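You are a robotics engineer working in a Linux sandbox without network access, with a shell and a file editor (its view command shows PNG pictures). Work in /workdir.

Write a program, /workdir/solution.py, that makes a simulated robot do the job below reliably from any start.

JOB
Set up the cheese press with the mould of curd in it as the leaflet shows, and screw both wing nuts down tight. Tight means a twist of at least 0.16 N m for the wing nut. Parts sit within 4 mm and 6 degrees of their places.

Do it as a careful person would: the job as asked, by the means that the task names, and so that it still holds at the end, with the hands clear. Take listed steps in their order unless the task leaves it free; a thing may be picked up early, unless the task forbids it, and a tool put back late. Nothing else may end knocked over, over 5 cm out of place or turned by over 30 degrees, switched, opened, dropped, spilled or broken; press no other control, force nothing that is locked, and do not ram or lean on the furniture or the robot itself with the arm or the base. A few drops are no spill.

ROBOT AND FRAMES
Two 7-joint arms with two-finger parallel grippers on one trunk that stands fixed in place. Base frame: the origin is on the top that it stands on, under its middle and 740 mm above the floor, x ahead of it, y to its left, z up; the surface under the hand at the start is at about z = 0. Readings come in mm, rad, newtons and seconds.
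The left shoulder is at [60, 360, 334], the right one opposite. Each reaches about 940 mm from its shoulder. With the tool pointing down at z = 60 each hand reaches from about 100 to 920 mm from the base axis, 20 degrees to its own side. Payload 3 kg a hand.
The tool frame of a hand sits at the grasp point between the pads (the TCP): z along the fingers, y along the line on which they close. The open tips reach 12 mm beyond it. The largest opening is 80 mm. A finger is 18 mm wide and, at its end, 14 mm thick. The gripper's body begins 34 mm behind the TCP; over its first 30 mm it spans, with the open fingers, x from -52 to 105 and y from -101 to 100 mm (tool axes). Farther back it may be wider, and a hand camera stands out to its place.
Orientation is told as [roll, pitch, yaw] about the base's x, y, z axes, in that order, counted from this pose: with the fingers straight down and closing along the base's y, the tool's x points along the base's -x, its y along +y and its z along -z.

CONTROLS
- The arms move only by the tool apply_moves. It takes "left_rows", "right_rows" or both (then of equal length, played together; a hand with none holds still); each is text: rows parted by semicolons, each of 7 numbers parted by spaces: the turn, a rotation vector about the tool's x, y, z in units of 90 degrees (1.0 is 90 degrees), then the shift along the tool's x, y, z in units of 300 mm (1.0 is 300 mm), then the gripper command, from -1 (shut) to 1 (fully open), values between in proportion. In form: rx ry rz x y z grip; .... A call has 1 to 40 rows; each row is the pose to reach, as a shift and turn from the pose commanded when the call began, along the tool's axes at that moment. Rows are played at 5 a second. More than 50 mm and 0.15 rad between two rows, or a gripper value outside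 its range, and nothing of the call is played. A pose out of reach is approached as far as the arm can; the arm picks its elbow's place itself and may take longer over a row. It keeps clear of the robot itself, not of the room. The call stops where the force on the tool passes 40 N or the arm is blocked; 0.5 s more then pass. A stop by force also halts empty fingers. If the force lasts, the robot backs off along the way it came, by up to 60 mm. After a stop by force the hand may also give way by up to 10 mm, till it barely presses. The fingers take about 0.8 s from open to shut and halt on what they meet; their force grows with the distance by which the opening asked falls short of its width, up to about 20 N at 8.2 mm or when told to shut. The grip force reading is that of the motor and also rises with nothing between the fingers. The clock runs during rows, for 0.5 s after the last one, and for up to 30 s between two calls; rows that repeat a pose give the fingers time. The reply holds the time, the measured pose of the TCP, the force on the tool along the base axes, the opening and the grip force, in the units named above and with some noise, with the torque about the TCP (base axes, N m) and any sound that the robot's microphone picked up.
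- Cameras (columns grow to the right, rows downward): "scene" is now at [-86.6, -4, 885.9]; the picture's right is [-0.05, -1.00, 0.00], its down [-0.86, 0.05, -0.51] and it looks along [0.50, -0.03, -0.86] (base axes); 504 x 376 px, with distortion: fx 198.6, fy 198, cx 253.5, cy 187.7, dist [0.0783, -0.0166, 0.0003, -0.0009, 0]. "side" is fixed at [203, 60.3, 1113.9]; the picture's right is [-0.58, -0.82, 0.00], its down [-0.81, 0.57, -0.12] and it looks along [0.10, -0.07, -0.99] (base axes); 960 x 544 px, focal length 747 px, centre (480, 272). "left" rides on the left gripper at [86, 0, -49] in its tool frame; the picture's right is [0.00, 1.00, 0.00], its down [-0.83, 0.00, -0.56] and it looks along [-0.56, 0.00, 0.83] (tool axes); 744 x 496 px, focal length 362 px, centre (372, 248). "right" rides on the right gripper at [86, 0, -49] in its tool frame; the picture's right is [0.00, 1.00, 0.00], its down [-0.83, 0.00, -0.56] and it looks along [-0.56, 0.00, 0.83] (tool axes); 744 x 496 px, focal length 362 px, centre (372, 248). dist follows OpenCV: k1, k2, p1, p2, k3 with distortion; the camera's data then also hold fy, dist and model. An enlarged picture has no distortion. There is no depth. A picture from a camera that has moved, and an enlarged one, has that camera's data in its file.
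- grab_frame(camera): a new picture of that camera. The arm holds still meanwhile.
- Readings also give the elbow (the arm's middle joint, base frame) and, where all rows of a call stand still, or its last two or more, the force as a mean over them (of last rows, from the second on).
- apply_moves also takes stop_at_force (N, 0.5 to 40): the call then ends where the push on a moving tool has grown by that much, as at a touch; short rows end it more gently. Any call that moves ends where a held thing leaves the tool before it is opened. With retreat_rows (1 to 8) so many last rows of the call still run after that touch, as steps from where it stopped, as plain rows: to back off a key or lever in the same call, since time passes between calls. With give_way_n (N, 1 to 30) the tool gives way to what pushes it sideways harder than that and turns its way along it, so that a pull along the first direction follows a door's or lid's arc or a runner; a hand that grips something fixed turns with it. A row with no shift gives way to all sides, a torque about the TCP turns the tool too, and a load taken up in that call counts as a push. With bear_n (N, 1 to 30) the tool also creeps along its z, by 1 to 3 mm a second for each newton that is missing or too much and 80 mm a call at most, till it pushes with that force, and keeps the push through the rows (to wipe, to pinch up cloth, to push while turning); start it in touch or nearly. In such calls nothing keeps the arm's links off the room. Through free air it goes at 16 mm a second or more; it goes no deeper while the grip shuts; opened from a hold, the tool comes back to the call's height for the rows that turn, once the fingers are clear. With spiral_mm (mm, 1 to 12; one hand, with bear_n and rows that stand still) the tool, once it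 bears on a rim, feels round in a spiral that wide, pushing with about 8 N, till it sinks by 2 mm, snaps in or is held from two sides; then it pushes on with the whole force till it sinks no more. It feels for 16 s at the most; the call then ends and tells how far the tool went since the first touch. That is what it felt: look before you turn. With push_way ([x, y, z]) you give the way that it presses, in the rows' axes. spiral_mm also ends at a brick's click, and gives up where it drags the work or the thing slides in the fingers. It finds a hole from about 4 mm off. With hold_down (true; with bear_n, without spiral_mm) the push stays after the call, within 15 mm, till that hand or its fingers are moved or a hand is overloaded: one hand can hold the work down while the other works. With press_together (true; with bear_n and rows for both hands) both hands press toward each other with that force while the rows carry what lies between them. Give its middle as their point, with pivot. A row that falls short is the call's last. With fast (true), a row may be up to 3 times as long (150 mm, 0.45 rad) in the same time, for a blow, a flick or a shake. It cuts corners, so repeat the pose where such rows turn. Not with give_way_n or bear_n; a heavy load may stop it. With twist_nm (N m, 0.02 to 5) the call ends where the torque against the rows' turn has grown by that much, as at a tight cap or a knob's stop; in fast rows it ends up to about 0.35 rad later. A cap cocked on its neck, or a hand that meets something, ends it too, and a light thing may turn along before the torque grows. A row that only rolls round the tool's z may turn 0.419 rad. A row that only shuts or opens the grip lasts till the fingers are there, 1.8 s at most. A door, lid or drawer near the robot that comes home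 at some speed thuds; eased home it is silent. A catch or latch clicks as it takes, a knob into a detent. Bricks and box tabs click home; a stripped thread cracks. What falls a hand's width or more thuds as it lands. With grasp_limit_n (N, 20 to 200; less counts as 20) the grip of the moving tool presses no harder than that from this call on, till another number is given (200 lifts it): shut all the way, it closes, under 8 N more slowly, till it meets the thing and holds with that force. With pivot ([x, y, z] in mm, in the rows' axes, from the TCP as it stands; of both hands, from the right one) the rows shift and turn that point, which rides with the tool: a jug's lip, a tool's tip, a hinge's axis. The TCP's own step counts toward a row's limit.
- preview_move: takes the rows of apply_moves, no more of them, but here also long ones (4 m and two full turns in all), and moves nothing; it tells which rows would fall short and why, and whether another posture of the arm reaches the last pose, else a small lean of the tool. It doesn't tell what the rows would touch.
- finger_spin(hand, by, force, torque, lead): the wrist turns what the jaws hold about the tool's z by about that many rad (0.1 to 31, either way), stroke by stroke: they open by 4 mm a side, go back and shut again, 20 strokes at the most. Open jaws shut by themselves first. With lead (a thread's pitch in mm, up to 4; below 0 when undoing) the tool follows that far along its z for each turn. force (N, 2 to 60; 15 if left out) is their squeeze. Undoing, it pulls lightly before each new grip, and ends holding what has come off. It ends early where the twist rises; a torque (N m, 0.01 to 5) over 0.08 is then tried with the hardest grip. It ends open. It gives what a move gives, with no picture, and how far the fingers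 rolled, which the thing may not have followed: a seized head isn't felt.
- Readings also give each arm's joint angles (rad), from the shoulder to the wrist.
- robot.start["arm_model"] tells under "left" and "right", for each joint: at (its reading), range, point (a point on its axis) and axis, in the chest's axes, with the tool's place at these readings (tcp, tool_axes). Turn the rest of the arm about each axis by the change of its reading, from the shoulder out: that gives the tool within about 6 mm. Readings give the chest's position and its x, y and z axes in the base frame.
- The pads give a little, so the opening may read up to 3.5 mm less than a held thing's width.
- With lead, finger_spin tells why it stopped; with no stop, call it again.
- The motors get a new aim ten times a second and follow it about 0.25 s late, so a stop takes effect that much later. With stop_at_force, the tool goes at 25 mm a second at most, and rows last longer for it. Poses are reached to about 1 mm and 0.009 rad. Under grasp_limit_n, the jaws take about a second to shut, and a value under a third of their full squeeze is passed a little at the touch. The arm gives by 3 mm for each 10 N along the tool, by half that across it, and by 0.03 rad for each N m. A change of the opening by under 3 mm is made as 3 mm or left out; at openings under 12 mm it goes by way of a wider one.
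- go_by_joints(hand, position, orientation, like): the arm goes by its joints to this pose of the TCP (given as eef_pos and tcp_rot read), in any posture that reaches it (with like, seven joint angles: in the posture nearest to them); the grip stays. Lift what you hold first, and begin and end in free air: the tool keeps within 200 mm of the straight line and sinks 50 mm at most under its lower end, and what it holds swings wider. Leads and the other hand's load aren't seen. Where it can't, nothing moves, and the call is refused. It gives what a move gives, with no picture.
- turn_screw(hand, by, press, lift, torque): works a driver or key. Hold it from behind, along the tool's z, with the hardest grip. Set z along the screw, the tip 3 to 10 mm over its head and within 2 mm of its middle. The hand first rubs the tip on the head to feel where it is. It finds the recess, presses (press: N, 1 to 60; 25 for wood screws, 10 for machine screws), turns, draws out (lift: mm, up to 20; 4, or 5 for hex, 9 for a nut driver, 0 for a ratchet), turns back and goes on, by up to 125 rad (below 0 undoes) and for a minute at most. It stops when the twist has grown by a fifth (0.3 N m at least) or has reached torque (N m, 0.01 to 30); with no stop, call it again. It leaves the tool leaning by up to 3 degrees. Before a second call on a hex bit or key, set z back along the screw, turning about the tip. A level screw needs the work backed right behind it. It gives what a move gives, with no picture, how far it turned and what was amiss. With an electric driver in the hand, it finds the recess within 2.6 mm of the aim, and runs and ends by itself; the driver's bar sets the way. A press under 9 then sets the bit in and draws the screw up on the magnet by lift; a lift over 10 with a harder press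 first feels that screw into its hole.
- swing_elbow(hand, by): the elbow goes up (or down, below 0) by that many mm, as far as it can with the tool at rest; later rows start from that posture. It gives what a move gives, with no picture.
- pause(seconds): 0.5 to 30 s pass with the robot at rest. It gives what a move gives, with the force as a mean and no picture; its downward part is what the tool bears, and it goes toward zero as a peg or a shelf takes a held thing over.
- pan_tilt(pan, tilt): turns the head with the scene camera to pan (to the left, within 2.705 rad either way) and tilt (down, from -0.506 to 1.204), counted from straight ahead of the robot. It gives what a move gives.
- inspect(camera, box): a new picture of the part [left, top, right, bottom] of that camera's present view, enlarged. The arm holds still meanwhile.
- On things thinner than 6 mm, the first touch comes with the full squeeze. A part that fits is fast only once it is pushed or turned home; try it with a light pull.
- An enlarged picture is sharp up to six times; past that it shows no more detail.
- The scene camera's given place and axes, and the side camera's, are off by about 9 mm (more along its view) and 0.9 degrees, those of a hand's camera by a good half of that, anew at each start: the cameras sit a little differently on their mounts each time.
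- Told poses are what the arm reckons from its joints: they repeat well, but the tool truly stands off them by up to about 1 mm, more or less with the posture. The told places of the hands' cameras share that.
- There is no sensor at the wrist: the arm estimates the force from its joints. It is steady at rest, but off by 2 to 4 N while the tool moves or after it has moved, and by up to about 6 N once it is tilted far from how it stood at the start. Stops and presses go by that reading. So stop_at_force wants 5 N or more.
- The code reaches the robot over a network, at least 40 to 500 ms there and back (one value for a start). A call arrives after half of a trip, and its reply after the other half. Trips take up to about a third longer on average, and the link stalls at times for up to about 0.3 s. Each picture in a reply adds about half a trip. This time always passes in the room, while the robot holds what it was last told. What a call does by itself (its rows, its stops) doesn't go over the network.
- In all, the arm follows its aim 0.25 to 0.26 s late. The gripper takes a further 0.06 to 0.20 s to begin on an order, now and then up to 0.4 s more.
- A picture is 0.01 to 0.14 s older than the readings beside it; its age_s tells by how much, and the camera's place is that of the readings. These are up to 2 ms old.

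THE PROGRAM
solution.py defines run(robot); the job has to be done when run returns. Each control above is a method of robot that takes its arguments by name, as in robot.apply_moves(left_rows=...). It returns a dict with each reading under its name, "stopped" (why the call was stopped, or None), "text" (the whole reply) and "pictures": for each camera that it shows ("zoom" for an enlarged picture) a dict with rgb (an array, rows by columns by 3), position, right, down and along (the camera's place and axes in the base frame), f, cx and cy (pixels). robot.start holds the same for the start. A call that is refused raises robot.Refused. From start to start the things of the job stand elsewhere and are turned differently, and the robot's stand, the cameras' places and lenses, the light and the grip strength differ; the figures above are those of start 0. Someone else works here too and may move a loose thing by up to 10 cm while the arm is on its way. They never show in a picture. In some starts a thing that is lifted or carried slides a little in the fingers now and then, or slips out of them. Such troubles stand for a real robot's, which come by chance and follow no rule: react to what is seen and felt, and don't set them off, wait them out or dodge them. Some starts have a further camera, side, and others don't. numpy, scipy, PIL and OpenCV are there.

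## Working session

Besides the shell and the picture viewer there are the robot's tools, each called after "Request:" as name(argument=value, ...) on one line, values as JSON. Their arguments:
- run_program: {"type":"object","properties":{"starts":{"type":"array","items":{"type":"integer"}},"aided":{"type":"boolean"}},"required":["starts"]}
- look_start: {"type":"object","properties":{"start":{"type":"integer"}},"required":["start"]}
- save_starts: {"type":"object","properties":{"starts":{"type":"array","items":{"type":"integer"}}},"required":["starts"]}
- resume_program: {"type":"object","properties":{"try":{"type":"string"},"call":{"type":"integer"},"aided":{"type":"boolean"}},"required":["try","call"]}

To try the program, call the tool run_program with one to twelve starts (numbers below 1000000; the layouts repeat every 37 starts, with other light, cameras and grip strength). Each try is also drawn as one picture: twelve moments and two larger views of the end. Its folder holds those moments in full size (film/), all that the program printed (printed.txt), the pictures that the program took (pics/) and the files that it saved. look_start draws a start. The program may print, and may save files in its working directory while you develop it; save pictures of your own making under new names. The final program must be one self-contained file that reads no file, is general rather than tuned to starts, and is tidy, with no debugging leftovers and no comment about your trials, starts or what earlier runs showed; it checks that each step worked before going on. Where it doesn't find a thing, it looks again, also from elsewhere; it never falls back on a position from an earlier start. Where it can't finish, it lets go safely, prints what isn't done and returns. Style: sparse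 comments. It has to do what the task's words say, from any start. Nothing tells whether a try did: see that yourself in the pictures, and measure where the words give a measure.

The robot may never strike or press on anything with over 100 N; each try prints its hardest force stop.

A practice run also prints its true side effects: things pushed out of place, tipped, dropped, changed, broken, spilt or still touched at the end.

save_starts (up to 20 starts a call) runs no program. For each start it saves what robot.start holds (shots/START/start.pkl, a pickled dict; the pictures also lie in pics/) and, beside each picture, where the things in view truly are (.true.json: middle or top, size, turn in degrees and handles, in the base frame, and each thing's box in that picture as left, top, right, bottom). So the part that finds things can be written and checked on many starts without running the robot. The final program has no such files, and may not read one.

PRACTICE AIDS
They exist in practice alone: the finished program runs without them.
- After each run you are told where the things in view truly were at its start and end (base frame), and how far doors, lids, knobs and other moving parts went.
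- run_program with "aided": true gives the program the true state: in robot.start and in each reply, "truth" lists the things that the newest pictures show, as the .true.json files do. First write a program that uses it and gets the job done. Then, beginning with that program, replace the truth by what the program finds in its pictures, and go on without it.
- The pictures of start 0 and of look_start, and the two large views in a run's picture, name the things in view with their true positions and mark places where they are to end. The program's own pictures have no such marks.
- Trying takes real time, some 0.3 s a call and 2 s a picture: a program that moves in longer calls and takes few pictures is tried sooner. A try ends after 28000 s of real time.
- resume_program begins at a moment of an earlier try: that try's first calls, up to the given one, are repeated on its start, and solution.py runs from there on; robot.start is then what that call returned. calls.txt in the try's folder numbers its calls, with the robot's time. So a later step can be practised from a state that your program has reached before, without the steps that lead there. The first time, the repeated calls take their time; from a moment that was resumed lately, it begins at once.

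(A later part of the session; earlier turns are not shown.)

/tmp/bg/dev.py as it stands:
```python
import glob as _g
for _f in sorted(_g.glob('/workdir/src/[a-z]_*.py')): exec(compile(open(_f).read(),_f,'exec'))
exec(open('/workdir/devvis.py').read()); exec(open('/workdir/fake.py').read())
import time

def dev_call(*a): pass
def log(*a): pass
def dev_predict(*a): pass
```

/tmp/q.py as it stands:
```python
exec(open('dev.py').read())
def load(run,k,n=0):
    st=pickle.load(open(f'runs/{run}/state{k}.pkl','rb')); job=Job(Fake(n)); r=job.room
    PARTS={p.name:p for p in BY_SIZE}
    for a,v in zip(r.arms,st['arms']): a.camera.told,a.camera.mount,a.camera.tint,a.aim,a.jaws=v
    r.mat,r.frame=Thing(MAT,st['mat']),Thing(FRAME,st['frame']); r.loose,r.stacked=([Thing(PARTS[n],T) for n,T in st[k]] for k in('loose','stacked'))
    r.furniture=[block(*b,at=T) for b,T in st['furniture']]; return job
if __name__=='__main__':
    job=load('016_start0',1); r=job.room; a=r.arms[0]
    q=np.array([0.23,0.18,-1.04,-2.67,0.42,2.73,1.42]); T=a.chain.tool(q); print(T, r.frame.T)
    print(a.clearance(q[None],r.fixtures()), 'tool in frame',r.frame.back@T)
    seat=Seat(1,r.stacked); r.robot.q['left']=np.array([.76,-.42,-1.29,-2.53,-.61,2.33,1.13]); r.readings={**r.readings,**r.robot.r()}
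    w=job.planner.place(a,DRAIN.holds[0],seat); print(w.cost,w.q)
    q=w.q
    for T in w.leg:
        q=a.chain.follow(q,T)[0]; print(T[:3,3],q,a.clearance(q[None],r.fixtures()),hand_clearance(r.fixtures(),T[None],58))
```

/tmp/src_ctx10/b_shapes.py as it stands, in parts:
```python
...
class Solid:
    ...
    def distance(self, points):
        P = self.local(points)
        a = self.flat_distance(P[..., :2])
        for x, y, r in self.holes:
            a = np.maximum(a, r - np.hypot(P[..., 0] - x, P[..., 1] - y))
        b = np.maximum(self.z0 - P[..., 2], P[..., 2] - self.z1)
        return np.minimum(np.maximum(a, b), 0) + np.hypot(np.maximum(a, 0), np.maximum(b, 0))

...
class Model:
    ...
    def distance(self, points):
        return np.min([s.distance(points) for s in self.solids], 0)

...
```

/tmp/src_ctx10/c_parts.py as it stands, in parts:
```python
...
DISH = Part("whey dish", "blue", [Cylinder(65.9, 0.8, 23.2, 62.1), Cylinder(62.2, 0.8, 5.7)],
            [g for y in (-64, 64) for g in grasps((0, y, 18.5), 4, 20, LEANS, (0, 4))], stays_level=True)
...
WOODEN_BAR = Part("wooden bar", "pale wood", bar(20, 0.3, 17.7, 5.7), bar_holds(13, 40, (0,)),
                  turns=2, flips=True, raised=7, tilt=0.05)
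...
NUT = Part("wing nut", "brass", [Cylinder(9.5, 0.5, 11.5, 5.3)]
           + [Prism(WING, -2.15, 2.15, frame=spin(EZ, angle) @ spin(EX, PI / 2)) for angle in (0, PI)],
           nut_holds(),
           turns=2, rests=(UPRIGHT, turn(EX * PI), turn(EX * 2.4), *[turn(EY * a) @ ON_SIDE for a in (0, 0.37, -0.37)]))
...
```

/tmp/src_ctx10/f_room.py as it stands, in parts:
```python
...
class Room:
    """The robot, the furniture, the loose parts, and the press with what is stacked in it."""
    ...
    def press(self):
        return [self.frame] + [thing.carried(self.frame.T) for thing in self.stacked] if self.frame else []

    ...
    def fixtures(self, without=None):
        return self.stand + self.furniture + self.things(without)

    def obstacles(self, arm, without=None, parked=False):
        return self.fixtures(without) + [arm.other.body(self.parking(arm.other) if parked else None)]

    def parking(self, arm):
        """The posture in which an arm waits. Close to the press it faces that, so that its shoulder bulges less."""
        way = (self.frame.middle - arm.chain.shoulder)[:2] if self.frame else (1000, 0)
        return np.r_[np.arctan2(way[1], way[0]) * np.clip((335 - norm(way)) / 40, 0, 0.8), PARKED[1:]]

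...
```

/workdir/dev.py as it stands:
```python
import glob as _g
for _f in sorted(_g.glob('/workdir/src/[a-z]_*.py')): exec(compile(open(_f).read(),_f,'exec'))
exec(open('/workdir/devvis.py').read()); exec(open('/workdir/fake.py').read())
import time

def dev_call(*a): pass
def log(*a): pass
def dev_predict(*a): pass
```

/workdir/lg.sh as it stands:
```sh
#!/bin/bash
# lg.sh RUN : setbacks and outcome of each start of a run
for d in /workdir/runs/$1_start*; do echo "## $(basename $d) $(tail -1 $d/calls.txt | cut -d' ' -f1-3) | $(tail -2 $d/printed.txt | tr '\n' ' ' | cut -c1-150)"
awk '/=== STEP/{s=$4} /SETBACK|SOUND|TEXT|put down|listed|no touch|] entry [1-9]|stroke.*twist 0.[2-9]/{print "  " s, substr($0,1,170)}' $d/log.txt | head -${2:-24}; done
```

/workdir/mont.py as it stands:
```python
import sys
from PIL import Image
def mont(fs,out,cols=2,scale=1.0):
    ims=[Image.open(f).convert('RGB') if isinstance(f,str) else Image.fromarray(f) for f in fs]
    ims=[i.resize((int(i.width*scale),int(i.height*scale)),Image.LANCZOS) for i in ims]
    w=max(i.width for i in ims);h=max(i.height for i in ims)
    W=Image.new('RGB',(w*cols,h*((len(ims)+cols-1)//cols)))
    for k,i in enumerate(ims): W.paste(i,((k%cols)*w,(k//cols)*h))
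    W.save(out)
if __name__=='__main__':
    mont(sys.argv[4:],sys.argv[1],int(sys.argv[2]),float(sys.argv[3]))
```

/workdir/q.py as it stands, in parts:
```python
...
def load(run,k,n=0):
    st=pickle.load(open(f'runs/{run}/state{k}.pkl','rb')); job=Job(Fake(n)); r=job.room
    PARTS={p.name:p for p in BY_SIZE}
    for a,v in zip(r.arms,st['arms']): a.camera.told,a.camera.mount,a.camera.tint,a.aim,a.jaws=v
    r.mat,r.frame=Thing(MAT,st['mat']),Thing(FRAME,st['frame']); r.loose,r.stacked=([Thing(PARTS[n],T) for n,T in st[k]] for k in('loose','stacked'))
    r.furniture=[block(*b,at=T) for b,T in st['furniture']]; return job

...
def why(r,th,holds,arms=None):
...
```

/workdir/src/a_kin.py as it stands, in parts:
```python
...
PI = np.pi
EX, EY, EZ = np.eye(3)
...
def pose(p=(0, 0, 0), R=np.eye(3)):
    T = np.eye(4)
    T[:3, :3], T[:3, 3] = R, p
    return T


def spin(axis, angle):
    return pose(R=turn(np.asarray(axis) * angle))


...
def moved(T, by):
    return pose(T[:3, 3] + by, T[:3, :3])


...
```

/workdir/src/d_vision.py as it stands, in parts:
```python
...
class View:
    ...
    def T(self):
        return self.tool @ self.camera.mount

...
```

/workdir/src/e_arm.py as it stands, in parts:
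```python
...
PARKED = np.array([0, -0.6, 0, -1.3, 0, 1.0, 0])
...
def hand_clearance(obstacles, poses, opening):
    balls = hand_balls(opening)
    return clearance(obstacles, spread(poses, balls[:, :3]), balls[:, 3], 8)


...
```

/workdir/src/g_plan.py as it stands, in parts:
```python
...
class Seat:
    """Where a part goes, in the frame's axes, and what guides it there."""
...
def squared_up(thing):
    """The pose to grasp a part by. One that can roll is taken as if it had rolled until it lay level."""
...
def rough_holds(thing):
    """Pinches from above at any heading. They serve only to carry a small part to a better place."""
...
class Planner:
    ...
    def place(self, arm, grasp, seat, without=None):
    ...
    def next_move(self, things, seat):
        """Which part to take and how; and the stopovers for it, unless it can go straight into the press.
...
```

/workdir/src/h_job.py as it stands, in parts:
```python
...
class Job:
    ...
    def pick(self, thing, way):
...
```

Request:
run_program(starts=[596484,230,254,241])

```text
start 596484: the program ran to its end; ended at 2546 s after 1352 calls; force stops 0; side effects: none; picture: runs/055_start596484/film.png
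truly, at the start (base frame, mm): cheese press frame middle [260.0, 5.0, 135.0], turned -91.0 degrees; whey dish middle [251.0, 290.0, 24.0], turned -91.0 degrees; drain plate middle [408.0, 288.0, 23.0], turned -91.0 degrees; mould of curd middle [411.0, -262.0, 55.0], turned -91.0 degrees; round follower middle [224.0, -254.0, 26.0], turned -91.0 degrees; pusher block middle [340.0, -450.0, 20.0], turned -2.0 degrees; wooden press bar middle [324.0, 172.0, 31.0], turned -1.0 degrees; metal top bar middle [320.0, -164.0, 26.0], turned -1.0 degrees; thick washer middle [198.0, -354.0, 24.0], turned -91.0 degrees; thick washer middle [304.0, -355.0, 24.0], turned -91.0 degrees; pressure spring middle [119.0, 238.0, 16.0], turned -82.0 degrees; thick washer middle [251.0, -355.0, 24.0], turned -91.0 degrees; thick washer middle [357.0, -356.0, 24.0], turned -91.0 degrees; pressure spring middle [272.0, 395.0, 28.0], turned -91.0 degrees; wing nut middle [389.0, 397.0, 22.0], turned -157.0 degrees; wing nut middle [437.0, 390.0, 24.0], turned -91.0 degrees
truly, at the end (base frame, mm): cheese press frame middle [261.0, 5.0, 135.0], turned -91.0 degrees; whey dish middle [260.0, 6.0, 55.0], turned -29.0 degrees; drain plate middle [260.0, 6.0, 59.0], turned -78.0 degrees; mould of curd middle [260.0, 5.0, 98.0], turned -136.0 degrees; round follower middle [261.0, 5.0, 125.0], turned 163.0 degrees; pusher block middle [261.0, 6.0, 148.0], turned -13.0 degrees; wooden press bar middle [261.0, 5.0, 185.0], turned -91.0 degrees; metal top bar middle [260.0, 5.0, 237.0], turned 89.0 degrees; thick washer middle [259.0, -90.0, 244.0], turned -129.0 degrees; thick washer middle [262.0, 99.0, 244.0], turned -166.0 degrees; pressure spring middle [259.0, -91.0, 217.0], turned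 73.0 degrees; thick washer middle [262.0, 100.0, 197.0], turned -138.0 degrees; thick washer middle [259.0, -90.0, 197.0], turned -91.0 degrees; pressure spring middle [262.0, 100.0, 217.0], turned -31.0 degrees; wing nut middle [262.0, 100.0, 262.0], turned -46.0 degrees; wing nut middle [259.0, -90.0, 262.0], turned 119.0 degrees
The press is set up and tight.

start 230: the program ran to its end; ended at 2098 s after 1215 calls; force stops 0; side effects: none; picture: runs/055_start230/film.png
truly, at the start (base frame, mm): cheese press frame middle [266.0, -8.0, 135.0], turned -90.0 degrees; whey dish middle [252.0, 277.0, 24.0], turned -90.0 degrees; drain plate middle [409.0, 278.0, 23.0], turned -90.0 degrees; mould of curd middle [421.0, -272.0, 55.0], turned -90.0 degrees; round follower middle [234.0, -268.0, 26.0], turned -90.0 degrees; pusher block middle [526.0, -92.0, 20.0], turned 87.0 degrees; wooden press bar middle [327.0, 160.0, 31.0], turned 0.0 degrees; metal top bar middle [328.0, -176.0, 26.0], turned 0.0 degrees; thick washer middle [209.0, -368.0, 24.0], turned -90.0 degrees; thick washer middle [315.0, -368.0, 24.0], turned -90.0 degrees; pressure spring middle [189.0, 408.0, 28.0], turned 19.0 degrees; thick washer middle [262.0, -368.0, 24.0], turned -90.0 degrees; thick washer middle [368.0, -368.0, 24.0], turned -90.0 degrees; pressure spring middle [271.0, 382.0, 28.0], turned -90.0 degrees; wing nut middle [366.0, 379.0, 24.0], turned -90.0 degrees; wing nut middle [436.0, 380.0, 24.0], turned -90.0 degrees
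truly, at the end (base frame, mm): cheese press frame middle [266.0, -8.0, 135.0], turned -90.0 degrees; whey dish middle [265.0, -7.0, 55.0], turned 150.0 degrees; drain plate middle [266.0, -7.0, 59.0], turned -135.0 degrees; mould of curd middle [265.0, -7.0, 98.0], turned -75.0 degrees; round follower middle [266.0, -7.0, 125.0], turned -135.0 degrees; pusher block middle [265.0, -8.0, 148.0], turned 12.0 degrees; wooden press bar middle [266.0, -8.0, 185.0], turned -90.0 degrees; metal top bar middle [265.0, -7.0, 237.0], turned -90.0 degrees; thick washer middle [266.0, -103.0, 244.0], turned -111.0 degrees; thick washer middle [266.0, -103.0, 197.0], turned -91.0 degrees; pressure spring middle [266.0, -103.0, 217.0], turned -5.0 degrees; thick washer middle [265.0, 87.0, 244.0], turned 151.0 degrees; thick washer middle [265.0, 87.0, 197.0], turned -13.0 degrees; pressure spring middle [266.0, 87.0, 217.0], turned -40.0 degrees; wing nut middle [266.0, -103.0, 262.0], turned -60.0 degrees; wing nut middle [265.0, 87.0, 262.0], turned -120.0 degrees
The press is set up and tight.

start 254: the program ran to its end; ended at 1709 s after 1109 calls; force stops 0; side effects: none; picture: runs/055_start254/film.png
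truly, at the start (base frame, mm): cheese press frame middle [269.0, -142.0, 135.0], turned 13.0 degrees; whey dish middle [255.0, 175.0, 24.0], turned -90.0 degrees; drain plate middle [412.0, 175.0, 23.0], turned -90.0 degrees; mould of curd middle [422.0, -375.0, 55.0], turned -90.0 degrees; round follower middle [235.0, -370.0, 26.0], turned -90.0 degrees; pusher block middle [330.0, -576.0, 20.0], turned 176.0 degrees; wooden press bar middle [330.0, 58.0, 31.0], turned 0.0 degrees; metal top bar middle [330.0, -278.0, 26.0], turned 0.0 degrees; thick washer middle [210.0, -470.0, 24.0], turned -90.0 degrees; thick washer middle [316.0, -470.0, 24.0], turned -90.0 degrees; pressure spring middle [159.0, 292.0, 16.0], turned -30.0 degrees; thick washer middle [263.0, -470.0, 24.0], turned -90.0 degrees; thick washer middle [369.0, -470.0, 24.0], turned -90.0 degrees; pressure spring middle [303.0, 336.0, 10.0], turned 180.0 degrees; wing nut middle [370.0, 277.0, 24.0], turned -90.0 degrees; wing nut middle [429.0, 317.0, 11.0], turned 34.0 degrees
truly, at the end (base frame, mm): cheese press frame middle [269.0, -142.0, 135.0], turned 13.0 degrees; whey dish middle [269.0, -142.0, 55.0], turned 28.0 degrees; drain plate middle [269.0, -143.0, 59.0], turned -92.0 degrees; mould of curd middle [269.0, -142.0, 98.0], turned -2.0 degrees; round follower middle [269.0, -143.0, 125.0], turned 156.0 degrees; pusher block middle [270.0, -144.0, 148.0], turned 118.0 degrees; wooden press bar middle [269.0, -141.0, 185.0], turned 13.0 degrees; metal top bar middle [268.0, -142.0, 237.0], turned 13.0 degrees; thick washer middle [176.0, -162.0, 244.0], turned -67.0 degrees; thick washer middle [176.0, -163.0, 197.0], turned -57.0 degrees; pressure spring middle [362.0,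 -121.0, 217.0], turned 16.0 degrees; thick washer middle [361.0, -121.0, 244.0], turned 79.0 degrees; thick washer middle [361.0, -121.0, 197.0], turned -146.0 degrees; pressure spring middle [176.0, -163.0, 217.0], turned -131.0 degrees; wing nut middle [362.0, -121.0, 262.0], turned 117.0 degrees; wing nut middle [176.0, -163.0, 262.0], turned 73.0 degrees
Stopped: no hand gets to the seat of the wing nut.
The press is set up and tight.

start 241: the program ran to its end; ended at 2094 s after 1098 calls; force stops 0; side effects: none; picture: runs/055_start241/film.png
truly, at the start (base frame, mm): cheese press frame middle [303.0, -19.0, 133.0], turned 9.0 degrees; whey dish middle [305.0, 225.0, 24.0], turned -90.0 degrees; drain plate middle [462.0, 225.0, 23.0], turned -90.0 degrees; mould of curd middle [526.0, -370.0, 55.0], turned -112.0 degrees; round follower middle [285.0, -320.0, 26.0], turned -90.0 degrees; pusher block middle [435.0, -519.0, 20.0], turned -3.0 degrees; wooden press bar middle [380.0, 108.0, 31.0], turned 0.0 degrees; metal top bar middle [380.0, -228.0, 26.0], turned 0.0 degrees; thick washer middle [260.0, -420.0, 24.0], turned -90.0 degrees; thick washer middle [366.0, -420.0, 24.0], turned -90.0 degrees; pressure spring middle [182.0, 327.0, 16.0], turned -9.0 degrees; thick washer middle [313.0, -420.0, 24.0], turned -90.0 degrees; thick washer middle [419.0, -420.0, 24.0], turned -90.0 degrees; pressure spring middle [325.0, 330.0, 28.0], turned -90.0 degrees; wing nut middle [420.0, 327.0, 24.0], turned -90.0 degrees; wing nut middle [490.0, 356.0, 22.0], turned 127.0 degrees
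truly, at the end (base frame, mm): cheese press frame middle [303.0, -18.0, 133.0], turned 9.0 degrees; whey dish middle [304.0, -17.0, 53.0], turned -96.0 degrees; drain plate middle [303.0, -16.0, 57.0], turned -111.0 degrees; mould of curd middle [302.0, -15.0, 97.0], turned -74.0 degrees; round follower middle [302.0, -14.0, 123.0], turned -141.0 degrees; pusher block middle [301.0, -14.0, 147.0], turned -25.0 degrees; wooden press bar middle [301.0, -18.0, 183.0], turned -171.0 degrees; metal top bar middle [301.0, -18.0, 235.0], turned 8.0 degrees; thick washer middle [206.0, -33.0, 241.0], turned -74.0 degrees; thick washer middle [207.0, -32.0, 194.0], turned -66.0 degrees; thick washer middle [394.0, -4.0, 244.0], turned 158.0 degrees; thick washer middle [395.0, -4.0, 197.0], turned -94.0 degrees; pressure spring middle [394.0, -3.0, 217.0], turned -108.0 degrees; wing nut middle [394.0, -4.0, 268.0], turned -133.0 degrees; wing nut middle [494.0, 365.0, 17.0], turned 147.0 degrees
Stopped: no arm can take the wing nut where it lies.
Not done: put in the wing nut, tighten a wing nut, tighten a wing nut.
```

```bash
cd /workdir; ./lg.sh 055 30 | grep -v "stroke\|entry" | cut -c1-150; grep -h "can't follow" runs/055*/log.txt | cut -c1-200; for d in runs/055*; do awk '/=== STEP 2 /{f=1} /=== STEP 3 /{f=0} f&&/seated/' $d/log.txt; done
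```

```text
## 055_start230 1215 2097.9 s | The press is set up and tight. 
  14 [1074] SETBACK the part slipped out of the fingers
  14 [1100] SETBACK the wing nut isn't at its seat
  14 [1153] listed [('wing nut', [336.0, 389.0, 21.0])]
  14 [1205] SETBACK the left arm can't go on to the wing nut
  14 [1251] SETBACK the left arm can't go on to the wing nut
  14 [1329] put down wing nut [406.6   72.94  21.49] [-0.03  1.   -0.  ]
  14 [1345] SETBACK the wing nut has moved
  14 [1422] put down wing nut [427.14 -66.54  21.49] [-0.05  1.   -0.  ]
  14 [1450] SETBACK the right arm can't go on to the wing nut
  14 [1499] put down wing nut [ 427.85 -146.63   24.15] [-0.11  0.38  0.92]
## 055_start241 1097 2094.3 s | Stopped: no arm can take the wing nut where it lies. Not done: put in the wing nut, tighten a wing nut, tighten a wing
  5 [477] SETBACK the fingers met something on their way to the wooden bar
  5 [482] SETBACK no arm can take the wooden bar where it lies
  5 [482] SETBACK no arm can take the wooden bar where it lies
  5 [528] listed [('wooden bar', [380.0, 109.0, 32.0]), ('metal bar', [380.0, -227.0, 26.0]), ('washer', [419.0, -419.0, 24.0]), ('washer', [366.0, -4
  5 [563] SETBACK the fingers met something on their way to the wooden bar
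  14 [1182] SETBACK no arm can take the wing nut where it lies
  14 [1258] listed [('wing nut', [493.0, 367.0, 19.0])]
  14 [1258] SETBACK no arm can take the wing nut where it lies
  14 [1336] listed [('wing nut', [493.0, 367.0, 19.0])]
  14 [1336] SETBACK no arm can take the wing nut where it lies
  14 [1412] listed [('wing nut', [493.0, 367.0, 19.0])]
  14 [1412] SETBACK no arm can take the wing nut where it lies
  14 [1487] listed [('wing nut', [493.0, 367.0, 19.0])]
  14 [1487] SETBACK no arm can take the wing nut where it lies
  14 [1563] listed [('wing nut', [493.0, 366.0, 18.0])]
  14 [1563] SETBACK no arm can take the wing nut where it lies
  14 [1637] listed [('wing nut', [493.0, 367.0, 19.0])]
  14 [1637] SETBACK no arm can take the wing nut where it lies
  14 [1709] listed [('wing nut', [493.0, 366.0, 19.0])]
## 055_start254 1108 1708.9 s | Stopped: no hand gets to the seat of the wing nut. The press is set up and tight. 
  3 [326]   TEXT ["left hand out of reach, approached as far as the arm can: row 10 (row 10: the arm would meet the robot's body; short by 3.0 mm and 
  3 [326] SETBACK the left arm stopped: it fell short
  11 [846]   SOUND heard: thud
  11 [846] SETBACK the part slipped out of the fingers
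  11 [854] SETBACK the washer isn't at its seat
  11 [896] listed [('washer', [210.0, -470.0, 24.0]), ('washer', [595.0, -284.0, 4.0]), ('wing nut', [370.0, 277.0, 24.0]), ('wing nut', [429.0, 317.0
  14 [1122] put down wing nut [388.88 189.49  22.7 ] [-0.35  0.94  0.  ]
  14 [1178] put down wing nut [309.53 -10.04  24.15] [-0.11  0.37  0.92]
  17 [1701] SETBACK no hand gets to the seat of the wing nut
  17 [1701] SETBACK no hand gets to the seat of the wing nut
  17 [1701] SETBACK no hand gets to the seat of the wing nut
  17 [1701] SETBACK no hand gets to the seat of the wing nut
  17 [1701] SETBACK no hand gets to the seat of the wing nut
  17 [1701] SETBACK no hand gets to the seat of the wing nut
  17 [1701] SETBACK no hand gets to the seat of the wing nut
  17 [1701] SETBACK no hand gets to the seat of the wing nut
  17 [1701] SETBACK no hand gets to the seat of the wing nut
  17 [1701] SETBACK no hand gets to the seat of the wing nut
  17 [1701] SETBACK no hand gets to the seat of the wing nut
  17 [1701] SETBACK no hand gets to the seat of the wing nut
  17 [1701] SETBACK no hand gets to the seat of the wing nut
  17 [1701] SETBACK no hand gets to the seat of the wing nut
## 055_start596484 1350 2545.6 s | The press is set up and tight. 
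  13 [1149] SETBACK the part slipped out of the fingers
  13 [1162] SETBACK the wing nut isn't at its seat
  13 [1211] listed [('wing nut', [417.0, 403.0, 21.0]), ('wing nut', [386.0, 398.0, 22.0])]
  13 [1294] put down wing nut [402.57  84.02  21.45] [-0.29  0.96 -0.  ]
  13 [1320] SETBACK the wing nut has moved
  13 [1390] put down wing nut [384.42 283.7   21.35] [ 0.17  0.98 -0.  ]
  13 [1461] put down wing nut [420.22 -56.75  24.15] [0.11 0.38 0.92]
  14 [1574] SETBACK the wing nut has moved
  14 [1610] SETBACK the wing nut has moved
  14 [1645] SETBACK the wing nut is no longer where it was
  14 [1694] listed [('wing nut', [416.0, 398.0, 21.0])]
  14 [1773] put down wing nut [402.15  84.02  21.4 ] [ 0.25  0.97 -0.  ]
  14 [1846] put down wing nut [325.27 344.76  24.15] [0.11 0.37 0.92]
[1205]   can't follow [ 1.46  0.28 -1.51 -2.73 -2.41  3.51  2.79] [ 1.35  0.2  -1.33 -2.68 -2.69  3.47  3.12] [40.] 0.21
[1251]   can't follow [ 0.02  0.06  0.29 -2.7   2.72  3.43  1.08] [ 0.01  0.06  0.31 -2.7   2.72  3.43  1.09] [40.] 0.14
[1450]   can't follow [-0.33  0.33  0.73 -2.62 -1.06  3.14  0.36] [-0.44  0.38  0.82 -2.59 -1.19  3.1   0.45] [28.17] 0.42
[321]   s30 seated 0.55/323 0.51 [-0.42  0.81 -0.58  0.04 -0.12 -0.  ]
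[313]   s30 seated 0.58/266 0.52 [-0.05  0.24  1.35 -0.2   0.87 -0.  ]
[305]   s30 seated 0.58/251 0.54 [ 0.16  0.71 -0.08 -0.17 -0.09  0.  ]
[351]   s30 seated 0.51/366 0.43 [-0.37  0.21  0.79 -0.08 -0.08 -0.  ]
```

```bash
cd /workdir; awk '/=== STEP 6 /{exit} /press|guide|seated|centring|SETBACK|STEP|entry [0-9]|stop apply/' runs/055_start241/log.txt | cut -c1-100 | sed 's/apply_moves the force on the tool changed by as much as was as//' | head -52; python3 - <<'EOF'
from PIL import Image
import glob,json,numpy as np
fs=sorted(glob.glob('/workdir/runs/055_start241/pics/*.json'),key=lambda p:int(p.split('/')[-1].split('_')[0]))[-10:]
ims=[]
for f in fs:
    p=json.load(open(f)); d=np.array([494,365,17])-p['position']; z=d@p['along']; u=d@p['right']/z*p['f']+p['cx']; v=d@p['down']/z*p['f']+p['cy']
    if z>0 and 20<u<724 and 20<v<476: ims.append(Image.open(f[:-4]+'png').convert('RGB').crop((u-40,v-40,u+40,v+40)).resize((240,240),Image.BICUBIC))
M=Image.new('RGB',(240*len(ims),240))
for k,i in enumerate(ims): M.paste(i,(240*k,0))
M.save('/workdir/v/m.png')
EOF
```

```text
[44] === STEP 0 whey dish
[102]   s6 press 0.67/198 [ 0.01 -1.07 -0.   -0.   -0.    0.03]
[106]   s8 guide 0.52/1276 [ 0.1   0.18 -0.02 -0.    0.   -0.  ]
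[123] entry 0 [0. 0. 0.] -2.90 False
[125]   stop  [-0.4 -0.7 -2.2]
[125] height whey dish 0.33 entry 5.40 drop -0.00
[140]   s10 seated 0.55/394 0.53 [ 0.96 -0.29 -0.15 -0.21  0.86 -0.  ]
[140] === STEP 1 drain plate
[178]   s16 press 0.75/159 [-0.61  0.88 -0.   -0.   -0.   -0.26]
[182]   s18 guide 0.62/698 [-0.19 -0.2  -0.37  0.   -0.    0.  ]
[200] entry 0 [0. 0. 0.] -7.76 False
[202]   stop  [-1.5  1.   1.9]
[202] height drain plate 1.14 entry 18.30 drop -0.01
[221]   s20 seated 0.71/547 0.59 [-0.56  0.36  0.39 -0.26 -0.07 -0.  ]
[221] === STEP 2 mould
[258]   s26 press 0.63/283 [ 0.33 -0.3  -0.   -0.   -0.    0.09]
[262]   s28 guide 0.68/1201 [ 0.24 -0.24 -0.44 -0.   -0.   -0.01]
[280] entry 0 [0. 0. 0.] -10.05 False
[280] centring [0.43 0.4 ] [0. 0. 0.]
[283]   stop  [ 0.1 -0.6  0.9]
[283] height mould 0.64 entry 14.10 drop 0.01
[313]   s30 seated 0.58/266 0.52 [-0.05  0.24  1.35 -0.2   0.87 -0.  ]
[313] === STEP 3 follower
[350]   s36 press 0.64/293 [ 0.14  0.35 -0.   -0.   -0.   -0.13]
[354]   s38 guide 0.50/510 [ 1.28  0.41  0.73  0.   -0.    0.  ]
[367] entry 0 [0. 0. 0.] -7.85 False
[371]   stop  [-3.   0.   1.2]
[371] height follower -0.85 entry 30.20 drop 0.01
[383]   s40 seated 0.63/285 0.62 [-0.08  0.14 -1.22 -0.22 -0.51 -0.  ]
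[383] === STEP 4 pusher
[423]   s48 press 0.56/216 [-0.4   0.24 -0.   -0.    0.   -0.09]
[427]   s50 guide 0.64/442 [-0.12 -0.36 -1.12 -0.   -0.   -0.01]
[441] entry 0 [0. 0. 0.] -8.22 False
[444]   stop  [ 0.5 -0.4 -2.2]
[444] height pusher 0.88 entry 18.00 drop -0.00
[456]   s52 seated 0.81/106 0.77 [ 0.51  1.06  0.97 -0.26 -0.46 -0.01]
[456] === STEP 5 wooden bar
[477]   stop  [-2.5  1.3  3.8]
[477] SETBACK the fingers met something on their way to the wooden bar
[482] SETBACK no arm can take the wooden bar where it lies
[482] SETBACK no arm can take the wooden bar where it lies
[563]   stop  [-3.2 -0.5  4. ]
[563] SETBACK the fingers met something on their way to the wooden bar
[598]   s64 press 0.54/73 [ 1.08  0.18  0.   -0.    0.   -0.31]
[608]   s66 guide 0.56/284 [ 0.15  0.23 -0.26 -0.    0.    0.69]
[620] entry 0 [0. 0. 0.] -13.99 False
[625]   stop  [-3.7  0.5  1.2]
[625] entry 0 [0. 0. 0.] -4.19 True
[630]   stop  [-3.7  1.8  2.3]
[630] entry 1 [0.32 0.5  0.  ] -1.21 True
[636]   stop  [-3.1  0.1  2.1]
[636] entry 2 [-0.28  0.53  0.  ] -4.38 True
```

View /workdir/v/m.png

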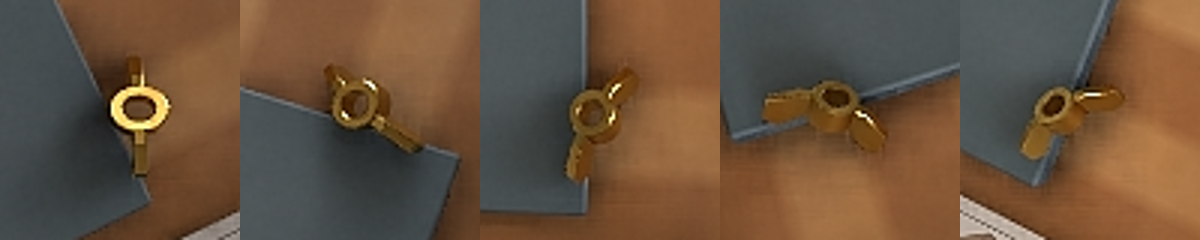

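```bash
cd /workdir; cat > /tmp/w.py <<'EOF'
exec(open('q.py').read())
np.set_printoptions(precision=1,suppress=True)
for k in (0,1,2,3,4,5,6,7,14):
    r=load('055_start241',k,19).room
    print(k,r.frame.middle,np.degrees(r.frame.T[:2,2]),[t.middle[:2] for t in r.press()[1:6]][-1:])
job=load('055_start241',14,19); r=job.room; th=[t for t in r.loose if t.model is NUT][0]
print(th.middle,np.round(th.T[:3,:3],2).tolist(),th.low,'board',r.furniture[1].distance(th.middle[None]))
rh=rough_holds(th); P=job.planner
G=np.array([squared_up(th)@g.T for g in rh]); sp=np.array([hand_clearance(r.fixtures(th)+[th],G[k:k+1],g.wide)[0] for k,g in enumerate(rh)])
print(len(rh),(sp>0).sum(),sp.max())
names=['stand']*3+['table','board','mat','wall']
for k in np.argsort(-sp)[:8]:
    g=rh[k]; print(round(sp[k],1),round(g.width),G[k][:3,2],G[k][:3,1],[n for n,t in zip(names+['x']*30,r.fixtures(th)) if hand_clearance([t],G[k:k+1],g.wide)[0]<0],hand_clearance([th],G[k:k+1],g.wide),[P.pick(a,g,th,th).cost for a in r.arms])
why(r,th,NUT.holds)
EOF
python3 /tmp/w.py 2>&1 | cut -c1-200 | head -40
```

```text
0 [303.  -18.3 133.9] [-0.9 -0.2] []
1 [303.  -19.4 133.9] [-0.9 -0.2] [array([305.1, -19.3])]
2 [302.4 -18.5 133.9] [-0.9 -0.2] [array([303. , -18.2])]
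3 [302.7 -18.8 133.9] [-0.9 -0.2] [array([302.6, -18.6])]
4 [302.9 -18.5 133.9] [-0.9 -0.2] [array([304.3, -17.9])]
5 [302.5 -18.2 133.9] [-0.9 -0.2] [array([303.5, -17.4])]
6 [303.5 -18.  133.9] [-0.9 -0.2] [array([304.6, -17.3])]
7 [302.6 -18.1 133.9] [-0.9 -0.2] [array([303.7, -17.3])]
14 [301.8 -18.4 133.9] [-0.9 -0.2] [array([302.9, -17.6])]
[493.1 366.5  18.9] [[0.79, -0.31, 0.53], [-0.52, -0.79, 0.32], [0.32, -0.52, -0.79]] [472.6 351.8   2.3] board [45.]
240 31 2.794941267135145
2.8 23 [ 0.  0. -1.] [ 0.5  0.9 -0. ] [] [4.5] [np.float64(0.5571285823465285), inf]
2.8 27 [ 0.  0. -1.] [ 0.3  1.  -0. ] [] [4.5] [np.float64(0.5434513252915835), inf]
2.8 32 [ 0.  0. -1.] [-0.  1. -0.] [] [5.9] [np.float64(0.545107670525717), inf]
2.8 40 [ 0.  0. -1.] [-0.3  1.  -0. ] [] [5.3] [np.float64(0.554197239900492), inf]
2.8 44 [ 0.  0. -1.] [-0.5  0.9 -0. ] [] [4.3] [np.float64(0.56432582337725), inf]
1.2 27 [ 0.5 -0.5 -0.7] [-0.7 -0.7  0. ] [] [4.4] [np.float64(1.2351670606281993), inf]
1.2 23 [ 0.3 -0.2 -0.9] [-0.5 -0.9  0. ] [] [4.4] [np.float64(0.9158190493700126), inf]
1.2 23 [ 0.3 -0.2 -0.9] [ 0.5  0.9 -0. ] [] [4.4] [np.float64(1.109967298362124), inf]
p-30 w49.5 at[-0. -4.  8.] n2 hand -3.1  ['blk3']
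p-40 w49.5 at[-0. -6.  9.] n1 hand -3.5  ['blk3']
p40 w49.5 at[0. 6. 9.] n1 hand -3.5  ['blk3']
p30 w49.5 at[0. 4. 8.] n2 hand -3.1  ['blk3']
p-10 w49.5 at[-0. -2.  4.] n2 hand -3.2  ['blk3']
p-20 w49.5 at[-0. -4.  4.] n2 hand -1.8  ['blk3']
p-30 w49.5 at[-0. -6.  5.] n2 hand -0.3  ['blk3']
p-40 w49.5 at[-0. -8.  6.] n1 hand -0.7  ['blk3']
p-50 w49.5 at[-0. -9.  8.] n1 hand -2.1  ['blk3']
p50 w49.5 at[0. 9. 8.] n1 hand -2.1  ['blk3']
p40 w49.5 at[0. 8. 6.] n1 hand -0.7  ['blk3']
p30 w49.5 at[0. 6. 5.] n2 hand -0.3  ['blk3']
p20 w49.5 at[0. 4. 4.] n2 hand -1.8  ['blk3']
p10 w49.5 at[0. 2. 4.] n2 hand -3.2  ['blk3']
```

```bash
cd /workdir; cat > /tmp/w2.py <<'EOF'
exec(open('q.py').read())
np.set_printoptions(precision=1,suppress=True)
for k in (15,16,17):
  job=load('055_start254',k,32); r=job.room
  for idx in (13,14):
    seat=Seat(idx,r.stacked); g=[g for g in NUT.holds if g.final]
    frame=r.frame.T
    poses=np.array([frame@moved(seat.T,EZ*seat.entry)@S@g[0].T for S in DISH.turns])
    print(k,idx,len(g),r.stacked[idx].T[:3,3],seat.z,'hand',hand_clearance(r.obstacles(r.arms[0],parked=True),poses,g[0].ajar).max().round(1),hand_clearance(r.obstacles(r.arms[0],parked=True),poses,g[0].width).max().round(1),[round(job.planner.place(a,g[0],seat).cost,1) for a in r.arms])
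EOF
python3 /tmp/w2.py; awk '/=== STEP 16 /,/SETBACK/' runs/055_start254/log.txt | grep "stroke\|nut" | tail -4
```

```text
15 13 1 [ 95.8   1.9 243.3] 235.03845036100097 hand 8.0 8.0 [np.float64(0.7), np.float64(0.6)]
15 14 1 [-94.4   0.2 243.3] 235.03845036100097 hand 8.0 8.0 [np.float64(1.6), inf]
16 13 1 [ 95.8   1.9 243.3] 235.03845036100097 hand 8.0 8.0 [np.float64(0.7), np.float64(0.6)]
16 14 1 [-95.    0.  237.4] 235.03845036100097 hand 8.0 8.0 [inf, inf]
17 13 1 [ 95.    0.  237.4] 235.03845036100097 hand 8.0 8.0 [np.float64(0.6), np.float64(0.7)]
17 14 1 [-95.    0.  237.4] 235.03845036100097 hand 8.0 8.0 [inf, inf]
[1691] stroke 0.08 wound 31.60 twist 0.20
[1698] stroke 0.08 wound 31.68 twist 0.78
[1701] === STEP 17 wing nut
[1701] SETBACK no hand gets to the seat of the wing nut
```

```bash
cd /workdir; cat > /tmp/w2.py <<'EOF'
exec(open('q.py').read())
np.set_printoptions(precision=2,suppress=True)
job=load('055_start254',17,32); r=job.room; seat=Seat(14,r.stacked); g=[g for g in NUT.holds if g.final][0]; P=job.planner
print('park',[r.parking(a) for a in r.arms], r.frame.middle)
base=Room.obstacles
for a in r.arms:
    for name,f in [('all',lambda o:o),('no other',lambda o:o[:-1]),('no mast',lambda o:o[1:]),('no feet',lambda o:o[:1]+o[3:]),('no press',lambda o:o[:-17]+o[-1:]),('none',lambda o:[])]:
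        Room.obstacles=lambda s,*x,**k:f(base(s,*x,**k))
        w=P.place(a,g,seat); print(a.side,name,round(w.cost,2),w.q)
Room.obstacles=base
job=load('055_start241',5,19); r=job.room; seat=Seat(5,r.stacked); th=[t for t in r.loose if t.model is WOODEN_BAR]
t,w,s=job.planner.next_move(th,seat); print(w.arm.side,w.cost,w.leg[-1][:3].round(2).tolist(),w.grasp.wide)
for k,o in enumerate(r.fixtures()):
    c=hand_clearance([o],w.leg,w.grasp.wide)
    if c.min()<6: print(k,getattr(o.model,'name',''),o.middle,c)
EOF
python3 /tmp/w2.py; awk '/=== STEP 5 /,/=== STEP 6/' runs/055_start241/log.txt | grep "pick\|locate\|opening\|hold\|height\|seated" | cut -c1-100 | head -22
```

```text
park [array([-0. , -0.6,  0. , -1.3,  0. ,  1. ,  0. ]), array([ 0.64, -0.6 ,  0.  , -1.3 ,  0.  ,  1.  ,  0.  ])] [ 268.56 -142.68  135.34]
left all inf None
left no other 1.26 [ 0.21  0.97 -1.78 -2.14  0.96  1.73 -1.12]
left no mast 0.63 [ 0.25 -1.1  -1.29 -2.2  -1.03  1.64 -1.12]
left no feet inf None
left no press 1.64 [ 0.15  1.23 -1.87 -2.18  1.12  1.53 -1.79]
left none 0.34 [-0.23 -0.19 -1.03 -2.25 -0.19  2.14 -0.58]
right all inf None
right no other inf None
right no mast inf None
right no feet inf None
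right no press inf None
right none inf None
left 0.8297962839250533 [[-0.88, -0.0, -0.47, 347.3], [0.0, 1.0, -0.01, 108.89], [0.47, -0.01, -0.88, 38.69]] 54
7  [329.88 108.8   17.  ] [8.   8.   8.   8.   8.   5.81]
14 wooden bar [379.88 108.91  32.  ] [8.   8.   8.   8.   5.83 5.8 ]
24 frame [302.46 -18.21 133.91] [3.97 4.02 4.48 5.34 1.72 0.37]
25 whey dish [304.55 -18.09  53.83] [8.   8.   8.   8.   8.   3.52]
[467]   s53 locate 0.95/74 0.76
[469]   s54 locate 0.90/92 0.68
[474]   s55 locate 0.94/62 0.60
[550]   s56 locate 0.95/74 0.75
[552]   s57 locate 0.92/92 0.68
[554]   s58 locate 0.93/77 0.75
[559]   s59 locate 0.93/61 0.60
[572]   s60 locate 0.93/73 0.78
[574]   s61 locate 0.90/84 0.73
[579]   s62 locate 0.81/63 0.57
[582] pick wooden bar left [380.65 109.47  30.86] tilt 0.00 pitch 28.00
[585] opening 40.00 40
[589]   s63 hold 0.74/50 0.74 [-0.27 -0.49 -0.05 -0.27  0.22 -0.35]
[608]   s65 hold 0.76/47 0.76 [-0.04  0.44  0.02  0.46  0.18  0.18]
[615]   s67 hold 0.73/47 0.73 [0.01 0.04 0.03 0.12 0.08 0.01]
[620]   s68 hold 0.73/47 0.73 [-0.01 -0.15 -0.01  0.02 -0.05  0.14]
[625]   s69 hold 0.50/47 0.50 [ 0.01 -0.39  0.05  0.06 -0.91  0.24]
[630]   s70 hold 0.49/47 0.49 [-0.1  -0.12 -0.17  0.21  0.46  0.42]
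[636]   s71 hold 0.42/50 0.42 [-0.13 -0.29 -0.16  0.42  0.27 -0.09]
[640]   s72 hold 0.53/47 0.53 [ 0.16  0.21 -0.01  0.22 -0.68  0.64]
[645]   s73 hold 0.48/49 0.48 [ 0.21 -0.24 -0.04 -0.27 -0.71 -0.16]
[651]   s74 hold 0.54/47 0.54 [-0.03  0.09 -0.2  -0.3   0.42  0.01]
```

```bash
cd /workdir; cat > /tmp/w2.py <<'EOF'
exec(open('q.py').read())
import time
np.set_printoptions(precision=2,suppress=True)
job=load('055_start254',17,32); r=job.room; seat=Seat(14,r.stacked); g=[g for g in NUT.holds if g.final][0]; P=job.planner; a=r.arms[0]
def t(name):
    t0=time.time(); w=P.place(a,g,seat); print(name,round(w.cost,2),w.q,round(time.time()-t0,1))
s0=sights
for k in (.6,.3):
    sights=lambda top,*x:[pose(top[:3,3]+(T-top)[:3,3]*k,T[:3,:3]) for T in s0(top,*x)]
    t(f'sights {k}')
sights=s0
for m in (14,10,6):
    ARM_MARGIN=m; t(f'margin {m}')
ARM_MARGIN=18
p0=Room.parking
for q1 in (-.5,0,.3,.9,1.2):
    Room.parking=lambda s,arm:np.r_[q1,PARKED[1:]]; t(f'park {q1}')
Room.parking=p0
D0=DISH.turns
DISH.turns=np.array([spin(EZ,2*PI*k/48) for k in range(48)]); t('48 turns')
DISH.turns=np.array([spin(EZ,2*PI*k/72) for k in range(72)]); t('72 turns')
DISH.turns=D0
SWEEP=3.8; t('sweep 3.8'); SWEEP=3.2; t('sweep 3.2')
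EOF
python3 /tmp/w2.py
```

```text
sights 0.6 1.04 [ 0.16  0.86 -1.72 -2.1   0.87  1.8  -0.83] 0.5
sights 0.3 1.01 [ 0.12  0.85 -1.71 -2.09  0.87  1.81 -0.85] 0.3
margin 14 inf None 0.2
margin 10 1.83 [ 0.2   0.87 -1.73 -2.11  0.88  1.8  -0.8 ] 0.2
margin 6 1.57 [ 0.2   0.87 -1.73 -2.11  0.88  1.8  -0.8 ] 0.2
park -0.5 inf None 0.0
park 0 inf None 0.0
park 0.3 inf None 0.1
park 0.9 1.26 [ 0.21  0.97 -1.78 -2.14  0.96  1.73 -1.12] 0.3
park 1.2 1.26 [ 0.21  0.97 -1.78 -2.14  0.96  1.73 -1.12] 0.4
48 turns inf None 0.6
72 turns inf None 0.7
sweep 3.8 1.58 [ 0.03  1.25 -1.81 -1.99  1.17  1.5  -0.41] 0.3
sweep 3.2 inf None 0.2
```

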